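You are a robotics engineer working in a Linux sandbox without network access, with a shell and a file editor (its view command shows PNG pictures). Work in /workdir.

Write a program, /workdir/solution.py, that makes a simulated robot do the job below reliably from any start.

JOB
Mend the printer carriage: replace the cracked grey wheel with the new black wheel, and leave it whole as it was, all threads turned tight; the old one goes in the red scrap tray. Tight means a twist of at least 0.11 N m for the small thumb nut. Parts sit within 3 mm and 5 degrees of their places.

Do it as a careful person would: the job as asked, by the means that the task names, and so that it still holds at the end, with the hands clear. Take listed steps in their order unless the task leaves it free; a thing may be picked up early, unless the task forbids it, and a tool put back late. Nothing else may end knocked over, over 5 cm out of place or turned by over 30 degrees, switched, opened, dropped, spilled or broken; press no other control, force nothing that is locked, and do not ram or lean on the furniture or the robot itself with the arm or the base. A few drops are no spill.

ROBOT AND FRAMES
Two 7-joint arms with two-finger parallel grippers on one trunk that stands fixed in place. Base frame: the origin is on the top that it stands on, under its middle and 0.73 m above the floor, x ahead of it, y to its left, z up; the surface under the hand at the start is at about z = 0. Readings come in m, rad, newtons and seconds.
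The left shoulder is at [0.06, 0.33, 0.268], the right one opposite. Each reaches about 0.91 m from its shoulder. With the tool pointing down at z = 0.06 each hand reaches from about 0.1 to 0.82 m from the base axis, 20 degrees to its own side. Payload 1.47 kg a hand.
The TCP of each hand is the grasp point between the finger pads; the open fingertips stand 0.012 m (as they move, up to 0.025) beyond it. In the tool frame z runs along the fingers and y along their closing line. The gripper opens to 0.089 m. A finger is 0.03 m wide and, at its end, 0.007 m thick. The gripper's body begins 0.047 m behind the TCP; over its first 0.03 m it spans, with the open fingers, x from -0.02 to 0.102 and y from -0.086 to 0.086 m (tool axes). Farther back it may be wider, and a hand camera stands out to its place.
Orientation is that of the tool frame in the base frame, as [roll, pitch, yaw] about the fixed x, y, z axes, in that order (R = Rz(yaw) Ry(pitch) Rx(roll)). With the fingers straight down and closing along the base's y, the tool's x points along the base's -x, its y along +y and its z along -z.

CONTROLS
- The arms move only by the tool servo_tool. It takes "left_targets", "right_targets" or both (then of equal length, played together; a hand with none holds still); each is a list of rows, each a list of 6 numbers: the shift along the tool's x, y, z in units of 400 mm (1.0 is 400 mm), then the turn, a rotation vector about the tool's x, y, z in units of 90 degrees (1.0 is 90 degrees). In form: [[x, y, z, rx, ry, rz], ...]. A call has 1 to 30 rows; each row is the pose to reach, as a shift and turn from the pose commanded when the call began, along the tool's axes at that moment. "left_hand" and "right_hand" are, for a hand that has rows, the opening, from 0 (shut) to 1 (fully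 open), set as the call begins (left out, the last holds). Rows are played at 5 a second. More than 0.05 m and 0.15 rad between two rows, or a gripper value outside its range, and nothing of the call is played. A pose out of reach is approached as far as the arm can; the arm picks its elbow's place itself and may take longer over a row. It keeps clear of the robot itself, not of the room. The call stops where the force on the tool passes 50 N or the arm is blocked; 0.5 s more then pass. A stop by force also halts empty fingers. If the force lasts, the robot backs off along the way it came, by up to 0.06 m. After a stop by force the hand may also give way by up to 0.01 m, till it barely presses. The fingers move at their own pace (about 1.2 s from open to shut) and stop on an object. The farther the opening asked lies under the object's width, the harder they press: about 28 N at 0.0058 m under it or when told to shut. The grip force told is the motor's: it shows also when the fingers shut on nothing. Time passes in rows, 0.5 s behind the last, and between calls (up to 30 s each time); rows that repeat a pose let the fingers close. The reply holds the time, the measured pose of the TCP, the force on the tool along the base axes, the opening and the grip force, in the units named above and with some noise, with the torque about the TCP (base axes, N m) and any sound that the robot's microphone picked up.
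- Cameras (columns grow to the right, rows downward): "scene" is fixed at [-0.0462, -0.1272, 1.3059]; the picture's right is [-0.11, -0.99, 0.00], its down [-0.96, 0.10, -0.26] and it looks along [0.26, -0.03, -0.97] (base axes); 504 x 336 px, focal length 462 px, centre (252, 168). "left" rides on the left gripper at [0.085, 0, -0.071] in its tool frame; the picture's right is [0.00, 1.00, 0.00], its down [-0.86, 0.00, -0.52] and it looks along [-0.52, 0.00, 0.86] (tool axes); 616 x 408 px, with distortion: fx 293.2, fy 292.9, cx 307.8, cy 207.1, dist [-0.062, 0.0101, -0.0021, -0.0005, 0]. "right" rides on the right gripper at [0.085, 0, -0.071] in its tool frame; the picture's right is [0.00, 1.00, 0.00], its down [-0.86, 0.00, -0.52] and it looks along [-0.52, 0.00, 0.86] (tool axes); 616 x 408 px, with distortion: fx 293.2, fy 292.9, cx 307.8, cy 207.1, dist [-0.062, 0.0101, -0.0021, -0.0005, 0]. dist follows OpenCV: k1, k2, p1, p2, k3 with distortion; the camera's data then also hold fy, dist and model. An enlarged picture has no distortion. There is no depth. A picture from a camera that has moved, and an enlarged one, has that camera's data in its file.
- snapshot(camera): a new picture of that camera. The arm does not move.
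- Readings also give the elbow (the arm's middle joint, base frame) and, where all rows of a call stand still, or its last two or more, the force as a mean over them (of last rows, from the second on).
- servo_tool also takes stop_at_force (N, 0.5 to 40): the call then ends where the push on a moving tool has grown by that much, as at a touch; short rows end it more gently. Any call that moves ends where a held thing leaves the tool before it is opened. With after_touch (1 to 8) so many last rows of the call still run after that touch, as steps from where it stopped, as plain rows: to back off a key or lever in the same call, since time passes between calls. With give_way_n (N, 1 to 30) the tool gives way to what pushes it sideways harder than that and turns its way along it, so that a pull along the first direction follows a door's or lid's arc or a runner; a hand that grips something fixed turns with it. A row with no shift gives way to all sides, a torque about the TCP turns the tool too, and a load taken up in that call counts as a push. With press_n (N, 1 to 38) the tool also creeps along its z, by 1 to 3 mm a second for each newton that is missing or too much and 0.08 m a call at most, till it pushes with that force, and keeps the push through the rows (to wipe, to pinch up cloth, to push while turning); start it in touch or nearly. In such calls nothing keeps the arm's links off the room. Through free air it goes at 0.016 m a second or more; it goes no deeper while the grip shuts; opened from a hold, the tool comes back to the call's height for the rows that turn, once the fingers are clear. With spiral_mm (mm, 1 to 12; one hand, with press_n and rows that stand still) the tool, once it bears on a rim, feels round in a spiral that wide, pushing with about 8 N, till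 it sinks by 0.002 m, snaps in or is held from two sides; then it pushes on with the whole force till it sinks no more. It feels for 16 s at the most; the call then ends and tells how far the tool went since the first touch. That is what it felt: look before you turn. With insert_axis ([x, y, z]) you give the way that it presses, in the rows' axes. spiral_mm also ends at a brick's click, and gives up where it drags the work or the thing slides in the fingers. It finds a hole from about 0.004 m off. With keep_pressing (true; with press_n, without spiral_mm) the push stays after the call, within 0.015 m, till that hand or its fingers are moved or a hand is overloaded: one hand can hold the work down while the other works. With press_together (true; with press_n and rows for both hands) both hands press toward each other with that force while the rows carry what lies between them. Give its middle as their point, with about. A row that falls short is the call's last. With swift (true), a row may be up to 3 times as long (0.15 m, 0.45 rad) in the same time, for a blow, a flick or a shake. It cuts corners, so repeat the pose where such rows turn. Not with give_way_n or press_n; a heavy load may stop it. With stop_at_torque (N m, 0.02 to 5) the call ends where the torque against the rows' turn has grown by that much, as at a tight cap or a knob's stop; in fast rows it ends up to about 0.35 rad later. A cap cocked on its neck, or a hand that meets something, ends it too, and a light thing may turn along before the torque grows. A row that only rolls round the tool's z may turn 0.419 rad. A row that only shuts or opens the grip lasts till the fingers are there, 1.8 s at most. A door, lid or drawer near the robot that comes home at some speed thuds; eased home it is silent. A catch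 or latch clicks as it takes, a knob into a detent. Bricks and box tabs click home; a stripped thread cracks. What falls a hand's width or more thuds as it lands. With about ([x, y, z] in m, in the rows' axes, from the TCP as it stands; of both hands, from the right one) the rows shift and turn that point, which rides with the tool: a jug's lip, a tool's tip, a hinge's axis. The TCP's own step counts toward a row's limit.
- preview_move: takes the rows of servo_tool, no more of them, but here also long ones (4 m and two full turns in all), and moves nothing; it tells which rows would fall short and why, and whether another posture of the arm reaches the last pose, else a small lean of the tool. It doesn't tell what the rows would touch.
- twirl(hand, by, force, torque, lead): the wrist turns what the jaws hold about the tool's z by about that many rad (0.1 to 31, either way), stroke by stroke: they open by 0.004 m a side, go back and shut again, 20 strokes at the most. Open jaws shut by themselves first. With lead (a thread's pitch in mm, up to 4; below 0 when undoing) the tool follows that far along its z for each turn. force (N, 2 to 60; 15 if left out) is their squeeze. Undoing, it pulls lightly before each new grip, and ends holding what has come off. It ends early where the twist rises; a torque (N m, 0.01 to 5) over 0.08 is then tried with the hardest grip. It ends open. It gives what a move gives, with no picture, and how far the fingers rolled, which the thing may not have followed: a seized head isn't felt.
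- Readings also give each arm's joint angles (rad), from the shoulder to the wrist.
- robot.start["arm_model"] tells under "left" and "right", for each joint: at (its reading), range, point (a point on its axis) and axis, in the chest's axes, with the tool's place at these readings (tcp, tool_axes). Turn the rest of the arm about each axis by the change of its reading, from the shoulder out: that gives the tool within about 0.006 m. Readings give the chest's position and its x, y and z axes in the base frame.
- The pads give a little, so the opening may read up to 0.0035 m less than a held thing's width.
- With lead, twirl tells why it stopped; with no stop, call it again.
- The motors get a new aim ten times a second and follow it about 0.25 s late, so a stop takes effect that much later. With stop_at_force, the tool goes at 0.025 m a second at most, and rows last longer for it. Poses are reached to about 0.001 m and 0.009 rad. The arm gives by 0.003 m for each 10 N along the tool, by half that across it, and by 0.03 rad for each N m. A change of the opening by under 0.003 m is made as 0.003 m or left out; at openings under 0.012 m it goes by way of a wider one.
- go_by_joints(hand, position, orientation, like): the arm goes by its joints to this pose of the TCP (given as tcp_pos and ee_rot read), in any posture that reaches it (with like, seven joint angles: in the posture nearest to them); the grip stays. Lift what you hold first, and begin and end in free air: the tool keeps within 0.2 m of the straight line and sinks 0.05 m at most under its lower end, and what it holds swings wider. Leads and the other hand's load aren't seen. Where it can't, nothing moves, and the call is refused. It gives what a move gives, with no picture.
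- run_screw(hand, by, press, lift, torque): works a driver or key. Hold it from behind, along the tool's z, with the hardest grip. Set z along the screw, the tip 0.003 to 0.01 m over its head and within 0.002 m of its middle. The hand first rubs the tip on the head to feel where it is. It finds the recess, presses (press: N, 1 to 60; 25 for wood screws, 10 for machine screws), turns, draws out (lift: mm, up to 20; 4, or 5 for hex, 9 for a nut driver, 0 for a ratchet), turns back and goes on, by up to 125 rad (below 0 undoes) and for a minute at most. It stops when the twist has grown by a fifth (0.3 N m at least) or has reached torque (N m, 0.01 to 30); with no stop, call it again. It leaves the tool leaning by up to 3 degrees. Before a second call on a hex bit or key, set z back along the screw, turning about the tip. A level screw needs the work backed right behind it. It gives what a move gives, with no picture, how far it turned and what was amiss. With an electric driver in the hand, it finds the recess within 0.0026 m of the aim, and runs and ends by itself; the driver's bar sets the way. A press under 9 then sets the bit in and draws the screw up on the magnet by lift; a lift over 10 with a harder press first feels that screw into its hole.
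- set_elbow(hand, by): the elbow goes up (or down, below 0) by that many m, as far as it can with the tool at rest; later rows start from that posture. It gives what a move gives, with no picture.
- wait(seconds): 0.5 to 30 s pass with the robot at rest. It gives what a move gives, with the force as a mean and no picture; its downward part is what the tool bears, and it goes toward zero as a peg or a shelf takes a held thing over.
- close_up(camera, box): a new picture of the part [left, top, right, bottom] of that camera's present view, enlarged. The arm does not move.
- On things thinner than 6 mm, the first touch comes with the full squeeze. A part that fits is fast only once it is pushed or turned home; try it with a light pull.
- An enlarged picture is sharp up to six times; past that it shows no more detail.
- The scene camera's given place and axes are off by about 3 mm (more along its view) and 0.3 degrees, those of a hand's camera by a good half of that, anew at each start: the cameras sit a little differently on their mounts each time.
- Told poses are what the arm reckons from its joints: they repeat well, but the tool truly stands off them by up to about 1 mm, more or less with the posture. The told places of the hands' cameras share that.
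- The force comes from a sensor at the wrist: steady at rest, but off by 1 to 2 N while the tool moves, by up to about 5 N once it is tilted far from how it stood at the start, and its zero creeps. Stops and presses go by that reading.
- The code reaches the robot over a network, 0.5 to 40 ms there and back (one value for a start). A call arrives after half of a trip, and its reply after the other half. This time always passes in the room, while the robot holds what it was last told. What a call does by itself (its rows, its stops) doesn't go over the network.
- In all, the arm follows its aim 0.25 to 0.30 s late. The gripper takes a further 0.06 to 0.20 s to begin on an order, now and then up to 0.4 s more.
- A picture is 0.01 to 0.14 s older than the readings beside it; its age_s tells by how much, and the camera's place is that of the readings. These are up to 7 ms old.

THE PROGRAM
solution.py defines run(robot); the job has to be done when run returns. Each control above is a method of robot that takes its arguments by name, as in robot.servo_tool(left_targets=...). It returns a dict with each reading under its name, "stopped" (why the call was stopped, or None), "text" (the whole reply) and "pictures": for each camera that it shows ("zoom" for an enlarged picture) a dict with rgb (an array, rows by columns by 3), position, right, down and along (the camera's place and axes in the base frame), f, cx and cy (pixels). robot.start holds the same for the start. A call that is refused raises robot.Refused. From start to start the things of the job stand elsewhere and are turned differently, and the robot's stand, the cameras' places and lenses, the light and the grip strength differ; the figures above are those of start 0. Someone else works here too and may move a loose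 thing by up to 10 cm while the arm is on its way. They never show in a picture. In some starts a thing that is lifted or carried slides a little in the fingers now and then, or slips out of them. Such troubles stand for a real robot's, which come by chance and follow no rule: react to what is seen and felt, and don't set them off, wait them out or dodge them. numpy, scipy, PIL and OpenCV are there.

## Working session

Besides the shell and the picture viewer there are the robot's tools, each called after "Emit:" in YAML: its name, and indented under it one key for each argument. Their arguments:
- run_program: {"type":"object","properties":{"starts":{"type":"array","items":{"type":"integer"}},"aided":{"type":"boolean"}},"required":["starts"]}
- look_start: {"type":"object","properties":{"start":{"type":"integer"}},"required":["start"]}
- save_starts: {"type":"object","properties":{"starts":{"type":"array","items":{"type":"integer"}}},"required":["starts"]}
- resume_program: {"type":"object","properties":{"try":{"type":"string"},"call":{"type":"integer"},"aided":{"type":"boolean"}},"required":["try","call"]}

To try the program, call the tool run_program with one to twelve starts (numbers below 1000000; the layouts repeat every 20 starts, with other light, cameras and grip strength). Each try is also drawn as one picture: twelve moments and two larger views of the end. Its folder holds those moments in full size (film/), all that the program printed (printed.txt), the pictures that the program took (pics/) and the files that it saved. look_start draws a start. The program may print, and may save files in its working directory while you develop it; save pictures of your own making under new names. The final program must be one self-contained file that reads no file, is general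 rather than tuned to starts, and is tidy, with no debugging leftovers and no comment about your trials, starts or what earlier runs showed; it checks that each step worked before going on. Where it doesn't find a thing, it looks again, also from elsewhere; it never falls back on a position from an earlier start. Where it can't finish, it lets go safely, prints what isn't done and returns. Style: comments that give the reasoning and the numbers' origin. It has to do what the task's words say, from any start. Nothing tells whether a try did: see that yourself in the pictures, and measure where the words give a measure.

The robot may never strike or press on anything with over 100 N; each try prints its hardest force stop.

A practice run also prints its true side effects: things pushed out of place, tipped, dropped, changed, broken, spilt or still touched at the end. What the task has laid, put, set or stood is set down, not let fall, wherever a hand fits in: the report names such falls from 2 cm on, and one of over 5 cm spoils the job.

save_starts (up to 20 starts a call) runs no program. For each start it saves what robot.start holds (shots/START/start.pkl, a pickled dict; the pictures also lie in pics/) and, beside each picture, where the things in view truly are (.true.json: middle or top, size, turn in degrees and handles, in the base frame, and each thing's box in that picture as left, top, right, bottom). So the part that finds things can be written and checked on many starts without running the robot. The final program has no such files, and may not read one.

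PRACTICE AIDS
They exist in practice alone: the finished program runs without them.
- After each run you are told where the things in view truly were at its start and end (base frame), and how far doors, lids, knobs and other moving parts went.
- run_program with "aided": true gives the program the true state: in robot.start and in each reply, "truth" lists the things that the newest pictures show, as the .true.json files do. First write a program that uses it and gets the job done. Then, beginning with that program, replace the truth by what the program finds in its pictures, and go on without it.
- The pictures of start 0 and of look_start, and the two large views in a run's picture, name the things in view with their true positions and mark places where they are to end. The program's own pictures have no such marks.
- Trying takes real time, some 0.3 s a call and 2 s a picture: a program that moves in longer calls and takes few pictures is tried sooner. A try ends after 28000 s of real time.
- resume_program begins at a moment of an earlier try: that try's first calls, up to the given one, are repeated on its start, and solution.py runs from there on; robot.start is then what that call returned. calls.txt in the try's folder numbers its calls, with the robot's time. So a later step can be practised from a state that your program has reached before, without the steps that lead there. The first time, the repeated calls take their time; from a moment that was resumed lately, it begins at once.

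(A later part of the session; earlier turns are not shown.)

```bash
cd /workdir; sed -n 95,229p src/f_fit.py; cat dev/off.py dev/t21.py dev/dbg.py
```

```text
def search(view, model, pose, reach, turn):
    """The best of all poses up to `reach` away and `turn` round, in steps of three pixels."""
    outline = model.seen(view, pose)
    if len(outline) < 10:
        return pose
    outline = outline[::max(1, len(outline) // 130)]
    middle, lever = placed(pose, model.middle), np.abs(outline[:, 0] - model.middle).max()
    step = 3 * np.linalg.norm(middle - view.origin) / view.focal[0]
    ticks = np.arange(-np.ceil(reach / step), np.ceil(reach / step) + 1) * step
    shifts = np.array([(x, y, 0.0) for x in ticks for y in ticks])[:30000]
    best = (-1.0, pose)
    for yaw in np.linspace(-turn, turn, 2 * int(np.ceil(turn * min(lever, 0.02) / step)) + 1):
        trial = pose + [0, 0, 0, 0, 0, yaw]
        trial[:3] = middle - turned(trial) @ model.middle
        points = placed(trial, outline[:, 0])
        strength = edge_strength(view, view.project(points + shifts[:, None]), drawn(view, outline, trial)[1])
        scores = (strength / (strength + FAINT_EDGE)).mean(1)
        if scores.max() > best[0]:
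            best = (scores.max(), trial + np.r_[shifts[np.argmax(scores)], 0, 0, 0])
    return best[1]


def nearest_edges(view, outline, pose, span):
    """For each point of the outline: the edge up to `span` pixels across it, the normal, and a weight."""
    pixels, normals = drawn(view, outline, pose)
    offsets = np.arange(-span, span + 0.1, 0.5)
    strength = edge_strength(view, pixels + offsets[:, None, None] * normals, normals)
    peak = (strength[1:-1] >= strength[:-2]) & (strength[1:-1] > strength[2:])
    rating = peak * strength[1:-1] / (strength[1:-1] + FAINT_EDGE) * np.exp(-(offsets[1:-1, None] / span) ** 2)
    k, i = np.argmax(rating, 0) + 1, np.arange(len(pixels))
    before, top, after = strength[k - 1, i], strength[k, i], strength[k + 1, i]
    offset = offsets[k] + 0.25 * np.clip((after - before) / np.maximum(2 * top - before - after, 1e-6), -1, 1)
    return pixels + offset[:, None] * normals, normals, (rating.max(0) > 0) * ramp(top, 0.5 * FAINT_EDGE, 2 * FAINT_EDGE)


def misfit(view, outline, pose, edges):
    """Pixels between outline and edges. Those beyond a pixel or so count ever less: they belong to something else."""
    found, normals, weights = edges
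    off = ((view.project(placed(pose, outline[:, 0])) - found) * normals).sum(1)
    return np.sqrt(weights) * np.sign(off) * np.sqrt(np.log1p(off ** 2))


def fit(view, model, pose, free, reach=0.0, turn=0.0):
    """The pose that fits the picture, and the share of the outline that then lies on edges.

    `free` says how far each of the six numbers may be expected to stray; 0 keeps it.
    """
    pose = search(view, model, pose, reach, turn) if reach else np.array(pose, float)
    guess, loose = pose.copy(), np.flatnonzero(free)
    spread = np.eye(6)[loose] * free
    for span in (7, 4, 3):
        outline = model.seen(view, pose)
        if len(outline) < 10:
            return pose, 0.0
        edges = nearest_edges(view, outline, pose, span)
        # Neighbouring points err together, so ten of them count as one reading good to a pixel.
        steps = least_squares(lambda x: np.r_[0.3 * misfit(view, outline, guess + x @ spread, edges), x],
                              (pose - guess)[loose] / np.array(free)[loose], max_nfev=20).x
        pose = guess + steps @ spread
    found, _, weights = nearest_edges(view, outline, pose, 3)
    close = np.linalg.norm(found - drawn(view, outline, pose)[0], axis=1) < 1.6
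    return pose, float((close & (weights > 0.3)).sum() / max(len(outline), 0.4 * len(model.outline)))


def calibrate(views, model, poses):
    """The camera's error on its mount, from one thing seen at several rolls of the wrist; and that thing's pose.

    A thing that stands still seems to go round with the wrist by just that error.
    """
    outlines = [model.seen(view, pose) for view, pose in zip(views, poses)]
    edges = [nearest_edges(view, outline, pose, 3) for view, outline, pose in zip(views, outlines, poses)]
    guess = upright_pose(np.mean(poses, axis=0), 0.0, poses[0][5])
    # The mounts are good to 0.002 m and 0.2 degrees, and the table is at z = 0 within the arm's 0.001 m.
    spread = np.r_[[0.002] * 3, [0.0035] * 3, 0.01, 0.01, 0.001, 0.004, 0.004, 0.1]

    def residuals(x):
        error, pose = (x * spread)[:6], guess + (x * spread)[6:]
        return np.concatenate([x] + [0.3 * misfit(v.mounted(error), o, pose, e) for v, o, e in zip(views, outlines, edges)])

    def offsets(x):
        error, pose = (x * spread)[:6], guess + (x * spread)[6:]
        return np.concatenate([x] + [0.1 * e[2] * ((drawn(v.mounted(error), o, pose)[0] - e[0]) * e[1]).sum(1)
                                     for v, o, e in zip(views, outlines, edges)])

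    steps = least_squares(residuals, least_squares(offsets, np.zeros(12)).x).x * spread
    return steps[:6], guess + steps[6:]


def nut_outlines(xy=(0, 0), foot=0.0):
    """The top's rim, just inside the knurl, and the bore's chamfer."""
    return [circle(xy, foot + NUT_HEIGHT, radius) for radius in (0.0107, 0.00365)]


def wheel_outlines(xy=(0, 0), foot=0.0):
    """The bearing's two bright rings, and the edge of the tyre's flat side."""
    return [circle(xy, foot + WHEEL_HEIGHT, radius) for radius in (0.00355, 0.00465, 0.00675, 0.00755, 0.0098)]


def plate_outlines(foot=0.0):
    top = foot + PLATE_HEIGHT
    return [polygon(PLATE_OUTLINE, top)] + [circle(xy, top, 0.0037) for xy in STUDS]


def carriage_model(wheels, plate, nuts):
    """The carriage with the wheels (three flags), the plate and the nuts (three heights or None) that are on it."""
    corners = DECK_MIDDLE + (DECK_HALF - 0.0004) * np.array([[-1, -1], [1, -1], [1, 1], [-1, 1]])
    outlines, cylinders = [polygon(corners, DECK_Z + 0.002)], []
    for xy, wheel, nut in zip(STUDS, wheels, nuts):
        cylinders.append((xy, STUD_RADIUS, WHEEL_SEAT, STUD_TOP))
        if wheel:
            cylinders.append((xy, WHEEL_RADIUS, WHEEL_SEAT, WHEEL_SEAT + WHEEL_HEIGHT))
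        if nut is None:
            outlines.append(circle(xy, STUD_TOP, 0.0015))
        else:
            outlines += nut_outlines(xy, nut)
            cylinders.append((xy, NUT_RADIUS, nut, nut + NUT_HEIGHT))
        if not plate:
            outlines += wheel_outlines(xy, WHEEL_SEAT) if wheel else [circle(xy, WHEEL_SEAT, 0.006)]
    if plate:
        outlines += plate_outlines(PLATE_SEAT)
        spine = [(0, y) for y in np.linspace(0, 0.043, 6)] + [(x, 0.043) for x in np.linspace(-0.028, 0.028, 8)]
        cylinders += [(np.array(xy), 0.01, PLATE_SEAT, PLATE_SEAT + PLATE_HEIGHT) for xy in spine]
    return Model(outlines, cylinders)


def brightness(view, points):
    pixels = view.project(points).astype(np.float32)[None]
    return cv2.remap(view.rgb.mean(-1).astype(np.float32), pixels, None, cv2.INTER_LINEAR)[0]


def tyre_shade(view, pose):
    """A wheel's bevel against its bright ring. Glare lights up a black tyre's flat side, but never all its bevel."""
    bevel = brightness(view, pose[:3] + circle((0, 0), WHEEL_HEIGHT - 0.001, 0.011)[:, 0])
    ring = brightness(view, pose[:3] + circle((0, 0), WHEEL_HEIGHT, 0.00715)[:, 0])
    return float(np.percentile(bevel, 40) / max(np.median(ring), 1.0))
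exec(open('/workdir/dev/lib.py').read())
np.set_printoptions(suppress=True,precision=3,linewidth=200)
class FakeRobot:
    class Refused(Exception): pass
    def __init__(s,k): s.start=start(k)
def truth_poses(k):
    T=things(k); out={}
    nuts=[t for t in T if 'thumb nut' in t['name']]
    return T
LAY={0:((.30,-.095),-32,(.097,.053),(.302,-.234)),1:((.202,-.018),-49,(.333,-.068),(.336,-.215)),2:((.554,-.02),169,(.396,-.046),(.272,.004)),3:((.338,-.093),-128,(.152,-.199),(.408,-.26)),4:((.247,-.304),-17,(.293,.001),(.405,-.102)),5:((.318,-.188),-50,(.261,-.073),(.274,-.328)),6:((.332,-.159),-107,(.12,-.191),(.3,-.31)),7:((.191,-.083),-55,(.175,.109),(.339,-.182)),8:((.274,-.278),-66,(.188,-.099),(.16,-.177)),9:((.377,-.087),-160,(.392,.041),(.24,-.087)),10:((.203,-.24),-171,(.153,.046),(.237,-.093)),11:((.147,.003),-90,(.27,-.062),(.26,-.145)),12:((.368,-.093),-57,(.21,-.248),(.31,-.269)),13:((.218,-.074),-46,(.225,-.365),(.306,-.24)),14:((.124,-.117),-90,(.331,-.233),(.369,-.141)),15:((.295,-.152),-104,(.346,-.001),(.133,-.149)),16:((.206,.158),-136,(.339,-.004),(.193,-.048)),17:((.348,-.093),-124,(.155,-.108),(.195,-.265)),18:((.277,-.099),-85,(.133,-.191),(.213,-.281)),19:((.287,-.234),-98,(.38,-.173),(.3,-.36))}
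def job(k):
    j=Job(FakeRobot(k)); c,yaw,w,t=LAY[k]
    j.carriage.pose=upright_pose(c,0,np.radians(yaw)); j.new.pose=upright_pose(w)
    ty=[x for x in things(k) if 'tray' in x['name'] and 'scrap' in x['name']]
    j.tray.pose=upright_pose(t,0,np.radians(ty[0].get('yaw',0)) if ty else 0)
    f=f'/tmp/room{k}.pkl'
    if not os.path.exists(f):
        S=sweeps(k); pts=raised_points(S,j.feet); b=leaning_boards(pts)
        pickle.dump((pts,[x.__dict__ for x in b],height_map(bare_table(S[0]+S[1],b,j.feet,j.things),pts,b)),open(f,'wb'))
    j.pts,b,H=pickle.load(open(f,'rb')); j.boards=[]
    for d in b: x=Board.__new__(Board); x.__dict__.update(d); j.boards.append(x)
    j.set_room(H)
    for a in j.arms:
        p,F=a.kinematics.forward(a.rest_joints)[:2]; a.readings[a.name+'_joint angles']=a.rest_joints; a.readings[a.name+'_tcp_pos']=p; a.readings[a.name+'_ee_rot']=Rotation.from_matrix(F).as_euler('xyz'); a.aim=(p,F)
    return j
def draw(j,extra=(),s=5):
    H=j.room.heights; im=np.dstack([np.clip(255-H/0.3*255-(H>0)*40,0,255).astype(np.uint8)]*3); im=cv2.resize(im,None,fx=s,fy=s,interpolation=cv2.INTER_NEAREST)
    P=lambda p:(int((p[1]-MAP_LOW[1])/MAP_CELL*s),int((p[0]-MAP_LOW[0])/MAP_CELL*s))
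    for t in j.things:
        if t.pose is not None: cv2.polylines(im,[cv2.convexHull(np.array([P(c) for c in placed(t.pose,t.corners())],np.int32))],True,(255,0,0) if t is j.tray else (255,140,0) if t is j.carriage else (0,0,200),1)
    for f in j.feet: cv2.circle(im,P(f),int(5.2*s),(0,150,0),1)
    cv2.circle(im,P((0,0)),int(5.2*s),(0,150,0),1)
    for p,c in extra: cv2.circle(im,P(p),2,c,-1)
    return np.ascontiguousarray(im[::-1,::-1])
R2={int(d.split('start')[1]):d for d in glob.glob('/workdir/runs/019_start*')}
def rest_arms(j):
    for a in j.arms:
        p,F=a.kinematics.forward(a.rest_joints)[:2]; a.readings[a.name+'_joint angles']=a.rest_joints; a.readings[a.name+'_tcp_pos']=p; a.readings[a.name+'_ee_rot']=Rotation.from_matrix(F).as_euler('xyz'); a.aim=(p,F)
def sweeps2(d): return [[hview(f) for f in sorted(glob.glob(d+f'/pics/*_{h}.png'))[1:9]] for h in ('left','right')]
def job2(k):
    S=pickle.load(open(R2[k]+'/state.pkl','rb')); r=FakeRobot(k%20); r.start.update(S['start']); j=Job(r)
    for t,p in zip(j.things,S['poses']): t.pose=p
    j.boards=[]
    for d in S['boards']: x=Board.__new__(Board); x.__dict__.update(d); j.boards.append(x)
    j.set_room(S['H']); rest_arms(j); return j
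exec(open('/workdir/dev/off.py').read())
def from_ck(f,k):
    S=pickle.load(open(f,'rb')); r=FakeRobot(k%20); st=dict(S['start']); st['pictures']=r.start['pictures']; r.start.update(st); j=Job(r)
    for t,d in zip(j.things,S['things']): t.__dict__.update(d); t.lay(t.lying)
    j.boards=[]
    for d in S['boards']: x=Board.__new__(Board); x.__dict__.update(d); j.boards.append(x)
    j.set_room(S['H']); rest_arms(j); j.arm=j.arms[S['arm']]; j.worker=None if S['worker'] is None else j.arms[S['worker']]; return j

# ======== development wrapper ========
import time as _time, traceback as _tb
_log=open('log.txt','w',buffering=1); _t0=_time.time(); _S={'clock':0,'n':0,'depth':0,'truth':None}
np.set_printoptions(suppress=True,linewidth=200,precision=4)
def L(*a): print(f"{_S['n']} {_S['clock']:.0f} {_time.time()-_t0:.0f}|"+' '*_S['depth'],*a,file=_log)
def _f(x):
    if isinstance(x,(Thing,Arm)): return x.name
    if isinstance(x,np.ndarray): return str(x.round(4)) if x.ndim==1 else f'<yaw {np.degrees(yaw_of(x)):.0f} z {x[:,2].round(2)}>' if x.shape==(3,3) else '<arr>'
    if isinstance(x,(float,np.floating)): return f'{x:.4f}'
    if isinstance(x,tuple): return '('+', '.join(map(_f,x))+')'
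    if isinstance(x,list): return f'<{len(x)}>'
    if isinstance(x,(int,str,bool,np.bool_)) or x is None: return str(x)[:20]
    return '.'
def _trace(cls,name,m='>'):
    f=getattr(cls,name)
    def g(self,*a,**k):
        L(m,name,getattr(self,'name',''),*map(_f,a)); _S['depth']+=1
        try:
            r=f(self,*a,**k)
            if r is not None and not isinstance(r,View): L('=' if m=='>' else '~',_f(r))
            return r
        except Stuck as e:
            if not hasattr(e,'told'): L('!!',e); e.told=1
            raise
        finally: _S['depth']-=1
    setattr(cls,name,g)
for n in 'find_all survey try_places find see see_on_stud see_in_hand approach come_down calibrate grab pick_up fetch set_down park shift go_home turn_over take pick_up_anyhow inspect make_room hold let_go loosen tighten run_nut unscrew screw_down draw_off lift_off take_off pick_out_old in_tray scrap thread_on put_on'.split():
    if hasattr(Job,n): _trace(Job,n)
for n in 'travel jump'.split(): _trace(Arm,n,'~')
_call=Arm.call
def call(self,control,**k):
    t=_time.time(); _S['n']+=1; r=_call(self,control,**k); _S['clock']=r.get('clock',_S['clock']); h=self.name
    if control in('snapshot','close_up'):
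        tr=[(x['name'].split()[-1][:2] if 'grey' not in x['name'] else 'GW')+' '+','.join(str(round(v*1000)) for v in x.get('centre',x.get('top')))+f"/{x.get('yaw',0):.0f}"+(f"/t{x['tilt']}" if x.get('tilt') else '') for x in r.get('truth',[]) if any(w in x['name'] for w in('head','nut','wheel','back plate','tray'))]
        L('@',control[:4],h[0],' '.join(tr))
    else:
        ex=[l for l in r['text'].split('\n') if not l.startswith(('left_','right_','chest','clock')) and 'joints allow' not in l]
        o={a:(round(b,3) if isinstance(b,float) else b) for a,b in k.items() if 'targets' not in a and a not in('position','orientation','like','hand')}
        if h+'_targets' in k: o['n']=len(k[h+'_targets'])
        c=lambda v,m=1,d=1:','.join(f'{x*m:.{d}f}' for x in v)
        L('#',control[:2],h[0],' '.join(f'{a.split("_")[-1]}={b}' for a,b in o.items()),'P',c(r[h+'_tcp_pos'],1000),f'{np.degrees(yaw_of(self.frame)):.0f}','F',c(r.get(h+'_mean force',r[h+'_wrist_force'])),'T',r[h+'_torque'][2],'w',r[h+'_width'],' '.join(ex)[:300],'|J',c(r[h+'_joint angles'],1,2))
    return r
Arm.call=call
_fit=fit
def fit(view,model,pose,free,reach=0.0,turn=0.0):
    p,s=_fit(view,model,pose,free,reach,turn); L('fit',','.join(f'{x*1000:.1f}' for x in p[:3]),f'{np.degrees(p[5]):.1f}','d',','.join(f'{x*1000:.1f}' for x in p-pose),f's {s:.2f}'); return p,s
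_cal=calibrate
def calibrate(v,m,p):
    e,q=_cal(v,m,p); L('calib',(e*1000).round(2),q.round(4)); return e,q
_ts=tyre_shade
def tyre_shade(v,p):
    s=_ts(v,p); L('shade',round(s,2)); return s
_plans=Job.plans
def plans(self,pose):
    P=_plans(self,pose); L('plans',pose.round(3),[(p.worker.name[0],p.side,int(np.degrees(p.slope)+.5),round(float(p.gap)*1000)) for p in P[:8]]); return P
Job.plans=plans
_att=Job.attempt
import pickle as _pk
def _save(j):
    T=j.things; ix=lambda x,l:None if x is None else l.index(x)
    st={k:v for k,v in j.arm.robot.start.items() if k not in('pictures','truth')}; st['pictures']=getattr(j,'_pics',None) or {h:dict(j.arm.robot.start['pictures'][h],rgb=None) for h in('left','right')}
    _pk.dump(dict(start=getattr(j,'_start',st),things=[{k:v for k,v in t.__dict__.items() if k in('pose','foot','last_seen','stud','lying')} for t in T],
      arms=[dict(mount_error=a.mount_error,table_z=a.table_z,calibrated=a.calibrated,aim=a.aim,grasp=a.grasp,load=ix(a.load,T)) for a in j.arms],
      H=j.room.heights,bare=j.bare,boards=[b.__dict__ for b in j.boards],surveys=j.surveys,arm=ix(j.arm,j.arms),worker=ix(j.worker,j.arms),home=j.home,
      loose=[ix(n,T) for n in j.loose],tight=[ix(n,T) for n in j.tight],step=_S.get('step',0),n=_S['n']),open(f"ck{_S['n']}.pkl",'wb'))
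def _restore(robot,S):
    st=dict(S['start']); st['pictures']={h:dict(p,rgb=np.zeros((408,616,3),np.uint8)) for h,p in st['pictures'].items()}
    j=Job(SimpleNamespace(start=st)); j._start=S['start']; j._pics=S['start']['pictures']; T=j.things
    for t,d in zip(T,S['things']): t.__dict__.update(d)
    for a,d in zip(j.arms,S['arms']): a.__dict__.update(d); a.robot=robot; a.load=None if d['load'] is None else T[d['load']]
    j.arm.readings.update(robot.start); j.bare,j.surveys,j.home=S['bare'],S['surveys'],S['home']; j.boards=[]
    for d in S['boards']: x=Board.__new__(Board); x.__dict__.update(d); j.boards.append(x)
    j.set_room(S['H']); j.arm=j.arms[S['arm']]; j.worker=None if S['worker'] is None else j.arms[S['worker']]
    j.loose,j.tight=[T[i] for i in S['loose']],[T[i] for i in S['tight']]; _S['n'],_S['step']=S['n'],S['step']
    return j
def attempt(self,step,tries=TRIES):
    _save(self); r=_att(self,step,tries); _S['step']=_S.get('step',0)+1; return r
Job.attempt=attempt
_steps=Job.steps
Job.steps=lambda self:STEPS(_steps(self))
_run=run
def run(robot):
    try:
        if 'CK' in globals():
            import base64,zlib; S=_pk.loads(zlib.decompress(base64.b64decode(CK))); j=_restore(robot,S)
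            if 'experiment' in globals(): experiment(j)
            else:
                try:
                    for _,step in j.steps()[S['step']:]: j.attempt(step)
                except Stuck as e: print('Not done',e)
                j.clear_away()
        else: _run(robot)
    except Exception: L(_tb.format_exc()); print(_tb.format_exc()[-500:])
    print(f"calls {_S['n']} clock {_S['clock']} real {_time.time()-_t0:.0f}")
```

```bash
cd /workdir; cat dev/lg.py; for k in 44 46 50 43 47; do echo == $k; cat runs/029_start$k/printed.txt | head -30; grep -n "plans" runs/029_start$k/log.txt | cut -c1-220 | head -8; done; ls runs/029_start44
```

```text
"""lg.py run start [from to] [-v]: compact log view"""
import sys,glob,re
a=[x for x in sys.argv[1:] if not x.startswith('-')]; fl=''.join(x for x in sys.argv[1:] if x.startswith('-'))
f=glob.glob(f'/workdir/runs/{int(a[0]):03d}_start{a[1]}/log.txt')[0]
lo,hi=(int(a[2]),int(a[3])) if len(a)>2 else (0,10**9)
for l in open(f):
    m=re.match(r'(\d+) (\d+) (\d+)\|( *)(.*)',l)
    if not m: print(l.rstrip()); continue
    n,t,r,ind,x=m.groups()
    if not lo<=int(n)<=hi or x.startswith('~'): continue
    if 'v' not in fl and not (len(ind)<=1 and x.startswith('>') or x.startswith(('!!','shade','plans','calib'))): continue
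    if 'j' not in fl: x=x.split('|J')[0]
    if 't' not in fl and x.startswith('@'): continue
    if 'v' in fl and x.startswith(('> see ','= (','> come_down','> approach','> find ')) and 'a' not in fl: continue
    print(n if 'v' in fl else f'{n} {t} {r}',x[:230])
== 44
Mishap: the left hand can't get at the carriage.
Mishap: the left hand has no clear way down to the carriage.
Mishap: the left hand has no clear way down to the carriage.
Mishap: the left hand has no clear way down to the carriage.
Mishap: the left hand has no clear way down to the carriage.
Mishap: the left hand has no clear way down to the carriage.
Mishap: the left hand has no clear way down to the carriage.
Not done: turn the nuts tight; put the carriage back in its place; see that the cracked wheel is in the tray.
calls 748 clock 1388.4 real 3395
86:51 60 131|   plans [ 0.248 -0.303  0.     0.     0.     5.991] []
88:51 60 137|    plans [ 0.258 -0.303  0.     0.     0.     6.491] []
89:51 60 152|    plans [ 0.248 -0.253  0.     0.     0.     5.991] [('l', 2, 42, 10), ('l', 2, 42, 10), ('r', 0, 42, 10), ('r', 0, 42, 10), ('r', 0, 42, 10), ('r', 0, 42, 10), ('r', 3, 42, 5), ('r', 3, 42, 5)]
122:57 81 176|   plans [ 0.248 -0.306  0.     0.     0.     5.989] []
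124:57 81 180|    plans [ 0.258 -0.307  0.     0.     0.     6.489] []
125:57 81 182|    plans [ 0.248 -0.256  0.     0.     0.     5.989] [('l', 2, 42, 10), ('l', 2, 42, 10), ('l', 2, 48, 4), ('l', 2, 48, 4)]
159:72 109 247|   plans [ 0.25  -0.258  0.     0.     0.    -0.283] [('l', 2, 42, 10), ('l', 2, 42, 10), ('r', 3, 42, 6), ('r', 3, 42, 6), ('l', 2, 48, 4), ('l', 2, 48, 4)]
1174:545 1049 2975|   plans [ 0.251 -0.28   0.     0.     0.     5.877] [('l', 2, 42, 10)]
== 46
Mishap: the fingers didn't shut on the black wheel.
Mishap: the fingers didn't shut on the black wheel.
Mishap: the fingers didn't shut on the black wheel.
Mishap: the fingers didn't shut on the black wheel.
Mishap: the fingers didn't shut on the black wheel.
Mishap: the fingers didn't shut on the black wheel.
Not done: put on the black wheel; put on the back plate; put on the thumb nut 1; put on the thumb nut 2; put on the thumb nut 3; turn the nuts tight; put the carriage back in its place; see that the cracked wheel is in the tray.
calls 458 clock 834.6 real 1971
83:50 59 139|   plans [ 0.332 -0.159  0.     0.     0.     4.409] [('r', 1, 42, 9), ('r', 1, 42, 9), ('r', 1, 42, 9), ('l', 2, 48, 4), ('l', 2, 48, 4), ('l', 2, 48, 4), ('l', 2, 48, 4), ('l', 2, 48, 4)]
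== 50
Mishap: the black wheel doesn't go over its stud.
Mishap: the thumb nut 2 slipped out of the fingers.
Mishap: the thumb nut 2 slipped out of the fingers.
Mishap: the right arm can't get out of the way.
Mishap: there is no room to turn the thumb nut 3.
Mishap: there is no room to turn the thumb nut 3.
Mishap: there is no room to turn the thumb nut 3.
Mishap: there is no room to turn the thumb nut 3.
Mishap: the fingers didn't shut on the thumb nut 3.
Mishap: the thumb nut 3 slipped out of the fingers.
Not done: put on the thumb nut 3; turn the nuts tight; put the carriage back in its place; see that the cracked wheel is in the tray.
calls 887 clock 1540.8 real 3224
86:51 62 144|   plans [ 0.201 -0.24   0.     0.     0.     3.293] []
88:51 62 147|    plans [ 0.212 -0.241  0.     0.     0.     2.793] []
89:51 62 151|    plans [ 0.251 -0.24   0.     0.     0.     3.293] []
90:51 62 152|    plans [ 0.221 -0.247  0.     0.     0.     2.293] []
91:51 62 153|    plans [ 0.151 -0.19   0.     0.     0.     3.293] []
92:51 62 156|    plans [ 0.251 -0.29   0.     0.     0.     3.293] []
93:51 62 157|    plans [ 0.191 -0.194  0.     0.     0.     3.793] []
94:51 62 159|    plans [ 0.262 -0.241  0.     0.     0.     2.793] []
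== 43
Mishap: the thumb nut 3 slipped out of the fingers.
Mishap: the back plate slipped out of the fingers.
Mishap: the fingers didn't shut on the black wheel.
Mishap: the fingers didn't shut on the black wheel.
Mishap: the fingers didn't shut on the black wheel.
Mishap: the fingers didn't shut on the black wheel.
Mishap: the fingers didn't shut on the black wheel.
Mishap: the fingers didn't shut on the black wheel.
Not done: put on the black wheel; put on the back plate; put on the thumb nut 1; put on the thumb nut 2; put on the thumb nut 3; turn the nuts tight; put the carriage back in its place; see that the cracked wheel is in the tray.
calls 472 clock 914.2 real 2235
83:50 58 138|   plans [ 0.338 -0.095  0.     0.     0.     4.044] [('r', 1, 42, 8), ('r', 1, 42, 8), ('r', 1, 42, 8), ('r', 1, 42, 8), ('r', 1, 42, 8)]
== 47
Mishap: the fingers didn't shut on the black wheel.
Mishap: the carriage was moved.
Mishap: the carriage doesn't stay where it is seen.
Mishap: the carriage doesn't stay where it is seen.
Mishap: the carriage was moved.
Mishap: the carriage doesn't stay where it is seen.
Mishap: the carriage was moved.
Not done: turn the nuts tight; put the carriage back in its place; see that the cracked wheel is in the tray.
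calls 1012 clock 1563.7 real 3325
113:63 79 162|   plans [ 0.19  -0.082  0.     0.     0.     5.318] [('l', 3, 42, 7)]
1141:575 1075 2773|   plans [ 0.206 -0.074  0.     0.     0.     4.141] [('r', 0, 42, 4), ('r', 0, 42, 4), ('r', 0, 42, 4)]
1665:823 1352 3085|   plans [ 0.204 -0.073  0.     0.     0.     4.132] [('r', 0, 42, 4), ('r', 0, 42, 4), ('r', 0, 42, 4)]
2025:1001 1542 3307|   plans [ 0.205 -0.073  0.     0.     0.     4.135] [('r', 0, 42, 4), ('r', 0, 42, 4), ('r', 0, 42, 4)]
calls.txt
ck0.pkl
ck155.pkl
ck194.pkl
ck235.pkl
ck273.pkl
ck308.pkl
ck312.pkl
ck338.pkl
ck367.pkl
ck397.pkl
ck443.pkl
ck48.pkl
ck500.pkl
ck543.pkl
film
film.png
log.txt
pics
printed.txt
solution.py
```

```bash
cd /workdir; cat src/d_parts.py; sed -n 1,129p src/b_geom.py
```

```text
# ----------------------------------------------------------------------------
# The parts. Sizes are in m, measured in close-ups. The carriage's frame has its origin under the
# stud at the foot of the T-shaped back plate, x along the T's bar and y toward that bar.
# A pose is (x, y, z, lean about x, lean about y, yaw).
# ----------------------------------------------------------------------------

STUDS = np.array([[0.0, 0.0], [-0.028, 0.043], [0.028, 0.043]])
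STUD_RADIUS, STUD_TOP = 0.0025, 0.088
DECK_MIDDLE, DECK_HALF, DECK_Z = np.array([0.0, 0.0217]), np.array([0.040, 0.0317]), 0.044
WHEEL_RADIUS, WHEEL_HEIGHT, WHEEL_SEAT = 0.012, 0.010, 0.054
PLATE_WIDTH, PLATE_HEIGHT, PLATE_SEAT = 0.017, 0.012, 0.064
PLATE_OUTLINE = np.array([[-0.0085, -0.0085], [0.0085, -0.0085], [0.0085, 0.0345], [0.037, 0.0345],
                          [0.037, 0.0515], [-0.037, 0.0515], [-0.037, 0.0345], [-0.0085, 0.0345]])
NUT_RADIUS, NUT_HEIGHT, NUT_SEAT = 0.011, 0.014, 0.0767
BOSS_RADIUS, BOSS_HEIGHT = 0.0075, 0.004  # a nut stands on a boss, and the plate on three as high
PITCH, THREAD = 0.0008, 12 * np.pi  # M5; the nut comes free after six turns
LEAD = PITCH / (2 * np.pi)
NUT_FREE = NUT_SEAT + LEAD * THREAD
TRAY_HALF, TRAY_HEIGHT, TRAY_FLOOR = np.array([0.040, 0.050]), 0.024, 0.004
TIP_ABOVE = 0.003  # fingertips end this far over a part's underside, clear of what it rests on
ALL_ROUND = np.radians(np.arange(0, 360, 15))

# Styles of grasp: the hand's tilt, and where the part sits along the 0.03 m wide pads. A part that lies close
# to something is taken with the pads' edge. Leaning by 10 degrees takes the hand's body off a wall that the part
# touches; leaning farther, under an overhang, leaves only the pads' lower corners to grip with.
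UPRIGHT = (0.0, 0.0)
STYLES = [(0.0, 0.01), (0.0, -0.01), UPRIGHT] + [(t, 0.01 * np.sign(t)) for t in np.radians([10, -10])]
STYLES += [(t, -0.013 * np.sign(t)) for t in np.radians([15, -15, 25, -25, 35, -35])]


def turned(pose):
    return rot([pose[3], pose[4], 0.0]) @ rot_z(pose[5])


def upright_pose(xy, z=0.0, yaw=0.0):
    return np.array([xy[0], xy[1], z, 0.0, 0.0, yaw])


def placed(pose, local):
    """Points of a thing's own frame in the base's."""
    return pose[:3] + np.asarray(local) @ turned(pose).T


def tool_pose(pose, grasp):
    """Where the tool is when a part that it holds in this grasp (origin and axes in the tool frame) has this pose."""
    origin, axes = grasp
    frame = turned(pose) @ axes.T
    return pose[:3] - frame @ origin, frame


def grasp_of(pose, position, frame):
    return (pose[:3] - position) @ frame, frame.T @ turned(pose)


def same_place(a, b, distance, angle):
    return np.linalg.norm(a[:2] - b[:2]) < distance and abs(wrap(a[5] - b[5])) < angle


class Thing:
    """One of the job's things: the boxes that it fills, its outline, and where and how wide it is pinched."""

    def __init__(self, name, kind, shapes, width=0.0, pinch=(0, 0, TIP_ABOVE), seat=0.0, stud=0):
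        self.name, self.kind, self.shapes, self.usual_pinch = name, kind, shapes, (pinch, width, 0.0)
        self.seat, self.stud = seat, stud   # its place on the carriage
        self.foot = None                    # its height on the carriage, while it is on
        self.pose = self.last_seen = None   # its pose while it stands by itself and is known; else where to look
        self.lay("upright")
        self.pinch_at(*self.usual_pinch)

    def lay(self, lying):
        """Takes on the boxes and the outline that it has when it lies that way. On its side, its top faces -y."""
        blocks, self.model = self.shapes[lying]
        self.lying, self.blocks = lying, np.array(blocks, float)
        self.round = (self.kind == "nut" or "wheel" in self.kind) and lying != "on its side"

    def pinch_at(self, pinch, width, turn):
        """Sets where the fingertips go, how wide it is there, and how far the closing line is turned from its x."""
        self.pinch, self.width, self.pinch_turn = np.array(pinch, float), width, turn
        self.opening = min(width + 0.012, FULL_OPEN)

    def pinches(self):
        """The usual one, and those across it: a disc on its side by its faces, the plate by an end of its bar."""
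        if self.lying == "on its side":
            return [self.usual_pinch, (self.usual_pinch[0], np.ptp(self.corners()[:, 1]), np.pi / 2)]
        ends = (1, -1) if self.kind == "plate" else ()
        return [self.usual_pinch] + [((0.026 * end, STUDS[1, 1], TIP_ABOVE), PLATE_WIDTH, end * np.pi / 2) for end in ends]

    def corners(self, ticks=2):
        """The corners of its boxes; with more ticks, also points between them."""
        return np.array([point for low, high in self.blocks for point in itertools.product(*np.linspace(low, high, ticks).T)])

    def gap_to(self, points):
        local = (points - self.pose[:3]) @ turned(self.pose)
        return np.min([box_gap(local, low, high) for low, high in self.blocks], axis=0)

    def grasp(self, side=1, style=UPRIGHT):
        """The camera to one side of the closing line or the other, and the fingers' lowest corners at its pinch."""
        tilt, along_pads = style
        frame = tool_frame(side * np.pi / 2 + self.pinch_turn, tilt)
        tips = self.pinch + (0.015 * abs(np.sin(tilt)) + along_pads * np.sin(tilt)) * UP
        if self.lying == "upside down" or tilt * along_pads > 0:  # its wide part is lower, or the pads' edge higher
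            tips -= TIP_ABOVE / 2 * UP
        return np.array([along_pads, 0, tip_length(self.width)]) - tips @ frame, frame.T

    def spun(self, pose):
        """The poses that look the same."""
        return [np.r_[pose[:5], yaw] for yaw in ALL_ROUND] if self.round else [pose]

# ----------------------------------------------------------------------------
# Geometry and cameras
# ----------------------------------------------------------------------------

UP = np.array([0.0, 0.0, 1.0])


def wrap(angle):
    return (angle + np.pi) % (2 * np.pi) - np.pi


def ramp(value, zero, one):
    return np.clip((value - zero) / (one - zero), 0, 1)


def rot_z(angle):
    c, s = np.cos(angle), np.sin(angle)
    return np.array([[c, -s, 0.0], [s, c, 0.0], [0.0, 0.0, 1.0]])


def rot(vector):
    return Rotation.from_rotvec(vector).as_matrix()


def tool_frame(yaw, tilt=0.0):
    """Fingers down, camera side toward `yaw`; a tilt over 0 leans the fingers toward the camera side."""
    return rot_z(yaw) @ np.diag([1.0, -1.0, -1.0]) @ rot([0.0, tilt, 0.0])


def yaw_of(frame):
    return np.arctan2(frame[1, 0], frame[0, 0])


def at(xy, z):
    return np.array([xy[0], xy[1], z], float)


class View:
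    """A hand camera's picture, with the camera's place, the tool's pose, and the tool-frame boxes in the way."""

    def __init__(self, picture, position, frame, hiders):
        self.rgb = np.asarray(picture["rgb"])
        self.height, self.width = self.rgb.shape[:2]
        self.position, self.frame, self.hiders = position, frame, hiders
        self.origin = self.told_origin = np.array(picture["position"], float)
        self.axes = self.told_axes = np.array([picture["right"], picture["down"], picture["along"]], float)
        self.focal = np.array([picture["f"], picture.get("fy", picture["f"])], float)
        self.centre = np.array([picture["cx"], picture["cy"]], float)
        self.dist = np.array(picture.get("dist", np.zeros(5)), float)

    def mounted(self, error):
        """Puts the camera where it truly sits: `error` is its shift and turn from the told place, in tool axes."""
        self.origin = self.told_origin + self.frame @ error[:3]
        self.axes = self.told_axes @ rot(self.frame @ error[3:]).T
        return self

    def project(self, points):
        """Pixels of points in the base frame; far outside the picture for those that the lens can't see."""
        local = (np.asarray(points, float) - self.origin) @ self.axes.T
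        depth = np.maximum(local[..., 2], 1e-4)
        x, y = local[..., 0] / depth, local[..., 1] / depth
        k1, k2, p1, p2, k3 = self.dist
        r2 = np.minimum(x * x + y * y, 3.0)  # the lens model holds only inside the picture
        gain = 1 + r2 * (k1 + r2 * (k2 + r2 * k3))
        u = x * gain + 2 * p1 * x * y + p2 * (r2 + 2 * x * x)
        v = y * gain + p1 * (r2 + 2 * y * y) + 2 * p2 * x * y
        pixels = np.stack([u, v], -1) * self.focal + self.centre
        return np.where((r2 < 3.0)[..., None], pixels, -1e4)

    def rays(self, pixels):
        matrix = np.array([[self.focal[0], 0, self.centre[0]], [0, self.focal[1], self.centre[1]], [0, 0, 1.0]])
        flat = cv2.undistortPoints(np.array(pixels, float).reshape(-1, 1, 2), matrix, self.dist)[:, 0]
        rays = np.c_[flat, np.ones(len(flat))] @ self.axes
        return rays / np.linalg.norm(rays, axis=1)[:, None]

    def inside(self, pixels, margin=1):
        return ((pixels[..., 0] >= margin) & (pixels[..., 0] <= self.width - 1 - margin)
                & (pixels[..., 1] >= margin) & (pixels[..., 1] <= self.height - 1 - margin))


class Kinematics:
    """One arm, from robot.start["arm_model"]."""

    def __init__(self, start, name):
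        model, chest = start["arm_model"][name], np.array(start["chest position"])
        self.zero = np.array(model["at"])
        self.limits = np.array(model["range"])
        self.points = np.array(model["point"]) + chest
        self.axes = np.array(model["axis"]) / np.linalg.norm(model["axis"], axis=1)[:, None]
        self.tcp = np.array(model["tcp"]) + chest
        self.frame = np.array(model["tool_axes"]).T
        self.foot = self.points[0, :2]
        self.sense = np.sign(self.axes[0, 2])  # the left arm's joints 1, 3, 5 and 7 count the other way round
        self.roll_sense = np.sign(self.axes[6] @ self.frame[:, 2])

    def forward(self, joints):
        """TCP, tool frame, and a point and the axis of each joint."""
        turns = rot(self.axes * (np.asarray(joints) - self.zero)[:, None])
        frame, shift, points, axes = np.eye(3), np.zeros(3), [], []
        for turn, point, axis in zip(turns, self.points, self.axes):
            points.append(frame @ point + shift)
            axes.append(frame @ axis)
            shift = shift + frame @ (point - turn @ point)
            frame = frame @ turn
        return frame @ self.tcp + shift, frame @ self.frame, np.array(points), np.array(axes)

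    def upright(self, position):
        """A first guess with the elbow up and the arm's plane through the position."""
        reach = position[:2] - self.foot
        return np.array([self.sense * np.arctan2(reach[1], reach[0]), -0.1, 0.0, 2.0, 0.0, 1.3, 0.0])

    def inverse(self, position, frame, seed=None):
        """Joints near the seed that reach the pose, or None. Joint 7 only rolls the tool, so it is set last."""
        joints = np.array(self.upright(position) if seed is None else seed, float)
        low, high = self.limits.T + [[0.06], [-0.06]]
        for _ in range(40):
            tcp, now, points, axes = self.forward(joints)
            lever = 0.3  # m that weigh as much as 1 rad
            error = np.r_[position - tcp, lever * np.cross(now[:, 2], frame[:, 2])]
            if np.abs(error).max() < 2e-4 and now[:, 2] @ frame[:, 2] > 0:
                roll = np.arctan2(np.cross(now[:, 0], frame[:, 0]) @ axes[6], now[:, 0] @ frame[:, 0])
                joints[6] = wrap(joints[6] + roll)
                return joints
            across = axes - np.outer(axes @ now[:, 2], now[:, 2])
            jacobian = np.vstack([np.cross(axes, tcp - points).T, lever * across.T])[:, :6]
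            step = jacobian.T @ np.linalg.solve(jacobian @ jacobian.T + 1e-4 * np.eye(6), error)
            joints[:6] = np.clip(joints[:6] + step / max(1.0, np.abs(step).max() / 0.4), low[:6], high[:6])
        return None
```

```bash
cd /workdir; python dev/lg.py 29 44 540 600 -v -t | cut -c1-200 | head -60; echo; python dev/lg.py 29 50 | cut -c1-160 | tail -50
```

```text
540 # se l hand=0.394 n=2 P 232.9,-276.6,170.6 30 F 0.4,-0.1,0.4 T -0.02 w 0.0351  
541 @ clos l he 255,-269,44/-23 wh 251,-280,59/12 wh 242,-229,59/-23 wh 294,-251,59/-23 pl 259,-260,70/-23 nu 251,-280,84/175 nu 242,-229,84/180 nu 293,-251,84/-49 GW 405,-101,9/59 tr 405,-102,4/-127 
541 fit 250.9,-279.9,0.4 336.8 d -0.6,2.3,0.0,0.0,0.0,-68.2 s 0.79
541 > see_on_stud  thumb nut 3
542 # se l n=2 P 293.1,-251.6,171.0 30 F 0.0,0.2,0.5 T -0.01 w 0.0351  
543 @ clos l he 255,-269,44/-23 wh 251,-280,59/12 wh 242,-229,59/-23 wh 294,-251,59/-23 pl 259,-260,70/-23 nu 251,-280,84/175 nu 242,-229,84/180 nu 293,-251,84/-49 GW 405,-101,9/59 tr 405,-102,4/-127 
543 fit 293.1,-251.7,77.1 336.8 d -0.5,-0.3,0.0,0.0,0.0,0.0 s 0.97
543 fit 293.6,-251.4,78.2 336.8 d -0.0,0.0,0.0,0.0,0.0,0.0 s 0.99
543 > tighten 
543 > hold 
544 # se l hand=0.394 n=3 P 230.7,-267.1,170.7 15 F 0.0,0.0,0.5 T 0.0 w 0.0351  
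545 @ clos l he 255,-269,44/-23 wh 251,-280,59/12 wh 242,-229,59/-23 wh 294,-251,59/-23 pl 259,-260,70/-23 nu 251,-280,84/175 nu 242,-229,84/180 nu 293,-251,84/-49 GW 405,-101,9/59 tr 405,-102,4/-127 
545 fit 250.7,-279.8,0.4 336.7 d -0.3,0.1,0.0,0.0,0.0,-0.9 s 0.82
545 plans [ 0.251 -0.28   0.     0.     0.     5.877] [('l', 2, 42, 10)]
545 > calibrate 
546 # se r hand=1.0 n=1 P 329.5,-490.0,360.1 -90 F -0.8,0.9,-0.3 T -0.01 w 0.0888  
547 # go l  P 329.9,490.5,360.3 90 F 0.2,0.0,0.4 T -0.01 w 0.0351  
548 # go r  P 331.8,-291.3,200.1 -23 F -0.7,1.0,-0.1 T 0.05 w 0.0888  
549 # go r  P 332.3,-291.2,91.4 -23 F -0.6,1.0,0.3 T 0.06 w 0.0888  
550 # go l  P 259.1,-259.8,360.1 152 F -0.4,0.0,0.6 T -0.01 w 0.0351  
551 # se l hand=0.36 n=1 P 259.3,-259.8,360.1 152 F -0.4,0.1,0.5 T -0.01 w 0.0321  
552 # se l hand=0.36 n=6 P 258.9,-260.2,170.1 152 F -0.2,-0.4,0.2 T 0.0 w 0.0321  
553 @ clos l he 255,-269,44/-23 wh 251,-280,59/12 wh 242,-229,59/-23 wh 294,-251,59/-23 pl 259,-260,70/-23 nu 251,-280,84/175 nu 242,-229,84/180 nu 293,-251,84/-49 GW 405,-101,9/59 tr 405,-102,4/-127 
553 fit 250.6,-279.7,0.4 336.6 d -0.0,0.1,0.0,0.0,0.0,-2.7 s 0.87
554 # se r force=8 n=1 P 332.2,-291.2,91.3 -23 F -1.0,0.8,-0.2 T 0.03 w 0.0888  
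555 # se r force=6 n=2 P 307.9,-280.6,48.2 -23 F -0.7,0.8,0.0 T 0.05 w 0.0888  
556 # se r hand=0.645 n=1 P 308.0,-280.7,48.2 -23 F -0.7,0.8,-0.1 T 0.0 w 0.0629  
557 # se l hand=0.36 n=3 P 288.9,-265.6,170.3 170 F 0.1,0.2,0.2 T -0.01 w 0.0321  
558 @ clos l he 255,-270,44/-23 wh 250,-280,59/12 wh 242,-229,59/-23 wh 294,-251,59/-23 pl 259,-260,70/-23 nu 251,-280,84/175 nu 242,-229,84/180 nu 293,-251,84/-50 GW 405,-101,9/59 tr 405,-102,4/-127 
558 fit 250.8,-280.0,0.4 336.7 d 0.2,-0.2,0.0,0.0,0.0,1.5 s 0.85
558 !! the left hand has no clear way down to the carriage
558 > let_go 
559 # se r hand=1.0 n=1 P 308.0,-280.7,48.2 -23 F -0.8,0.8,-0.1 T 0.03 w 0.0888  
560 # go l  P 330.4,200.4,410.3 90 F 0.1,0.0,0.3 T 0.0 w 0.0321  
561 # go l  P 329.8,490.2,360.4 90 F 0.1,-0.2,0.3 T -0.01 w 0.0321  
562 # se r n=5 P 332.3,-291.6,91.7 -24 F -0.6,0.7,-0.1 T 0.04 w 0.0888  
563 # go r  P 332.8,-291.3,200.0 -24 F -0.8,0.7,-0.4 T 0.03 w 0.0888  
564 # go r  P 329.8,-489.6,360.5 -90 F -0.7,0.8,-0.1 T -0.02 w 0.0888  
564 > tighten 
564 > hold 
565 # go l  P 230.4,-252.0,360.3 -15 F -0.2,0.2,0.7 T -0.01 w 0.0321  
566 # se l hand=0.361 n=1 P 230.6,-252.0,360.2 -15 F -0.1,-0.1,0.7 T -0.01 w 0.0321  
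567 # se l hand=0.361 n=6 P 230.3,-253.0,170.9 -15 F -0.5,0.0,0.3 T -0.01 w 0.0321  
568 @ clos l he 255,-270,44/-23 wh 250,-280,59/12 wh 242,-229,59/-23 wh 294,-251,59/-23 pl 259,-260,70/-23 nu 251,-280,84/175 nu 242,-229,84/180 nu 293,-251,84/-50 GW 405,-101,9/59 tr 405,-102,4/-127 
568 fit 250.6,-279.7,0.4 336.6 d -0.1,0.3,0.0,0.0,0.0,-1.1 s 0.88
568 plans [ 0.251 -0.28   0.     0.     0.     5.875] [('l', 2, 42, 10)]
568 > calibrate 
569 # se r hand=1.0 n=1 P 330.1,-489.7,360.3 -90 F -0.8,0.9,-0.3 T -0.02 w 0.0888  
570 # go l  P 329.2,489.8,360.8 90 F -0.1,-0.2,0.1 T -0.01 w 0.0321  
571 # go r  P 332.1,-291.1,200.4 -23 F -0.9,0.8,-0.3 T 0.03 w 0.0888  
572 # go r  P 332.4,-290.8,91.3 -23 F -1.0,0.7,0.1 T 0.02 w 0.0888  
573 # go l  P 258.9,-260.1,360.2 152 F 0.0,-0.3,0.1 T -0.01 w 0.0321  
574 # se l hand=0.36 n=1 P 259.2,-259.9,360.5 152 F 0.0,-0.1,0.4 T -0.01 w 0.0321  
575 # se l hand=0.36 n=6 P 258.6,-260.1,171.0 152 F -0.1,0.0,0.6 T -0.01 w 0.0321  
576 @ clos l he 255,-270,44/-23 wh 250,-280,59/12 wh 242,-229,59/-23 wh 294,-251,59/-23 pl 259,-260,70/-23 nu 251,-280,84/175 nu 242,-229,84/180 nu 293,-251,84/-50 GW 405,-101,9/59 tr 405,-102,4/-127 
576 fit 250.6,-280.0,0.4 336.5 d -0.1,-0.3,0.0,0.0,0.0,-2.4 s 0.86
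577 # se r force=8 n=1 P 331.9,-291.8,91.3 -23 F -1.0,0.5,-0.2 T -0.01 w 0.0888  
578 # se r force=6 n=2 P 308.1,-280.8,48.1 -23 F -0.9,0.7,-0.1 T 0.03 w 0.0888  
579 # se r hand=0.645 n=1 P 308.3,-281.2,48.1 -24 F -0.9,0.7,-0.0 T 0.03 w 0.0629  
580 # se l hand=0.36 n=3 P 289.3,-265.9,169.8 169 F -0.7,0.2,0.3 T -0.01 w 0.0321  

236 459 1406 > take_off  thumb nut 3
274 559 1750 > take_off  back plate
309 612 1818 > pick_out_old 
313 616 1823 shade 0.85
313 616 1823 shade 0.15
313 616 1823 shade 0.14
313 616 1823 > scrap 
339 650 1867 > put_on  black wheel
379 698 1932 !! the black wheel doesn't go over its stud
379 698 1932 > let_go 
381 700 1934 > park 
388 719 1963 > put_on  black wheel
417 755 2002 > put_on  back plate
448 795 2046 > put_on  thumb nut 1
508 916 2374 > put_on  thumb nut 2
517 930 2385 !! the thumb nut 2 slipped out of the fingers
517 930 2385 > let_go 
520 933 2387 > put_on  thumb nut 2
560 1018 2473 !! the thumb nut 2 slipped out of the fingers
560 1018 2473 > let_go 
563 1021 2475 > survey 
603 1057 2512 > put_on  thumb nut 2
621 1100 2562 !! the right arm can't get out of the way
621 1100 2562 > let_go 
624 1109 2567 > put_on  thumb nut 2
702 1300 2977 > put_on  thumb nut 3
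711 1315 2991 !! there is no room to turn the thumb nut 3
711 1315 2991 > let_go 
713 1317 2993 > park 
720 1331 3009 > put_on  thumb nut 3
729 1342 3018 !! there is no room to turn the thumb nut 3
729 1342 3018 > let_go 
731 1344 3020 > park 
738 1354 3033 > survey 
773 1377 3067 > put_on  thumb nut 3
783 1407 3089 !! there is no room to turn the thumb nut 3
783 1407 3089 > let_go 
785 1409 3091 > park 
792 1419 3105 > put_on  thumb nut 3
801 1431 3114 !! there is no room to turn the thumb nut 3
801 1431 3114 > let_go 
803 1432 3116 > park 
810 1443 3130 > survey 
845 1466 3165 > put_on  thumb nut 3
854 1496 3185 !! the fingers didn't shut on the thumb nut 3
854 1496 3185 > let_go 
857 1499 3187 > put_on  thumb nut 3
882 1535 3219 !! the thumb nut 3 slipped out of the fingers
882 1535 3219 > let_go 
885 1538 3221 > let_go 
```

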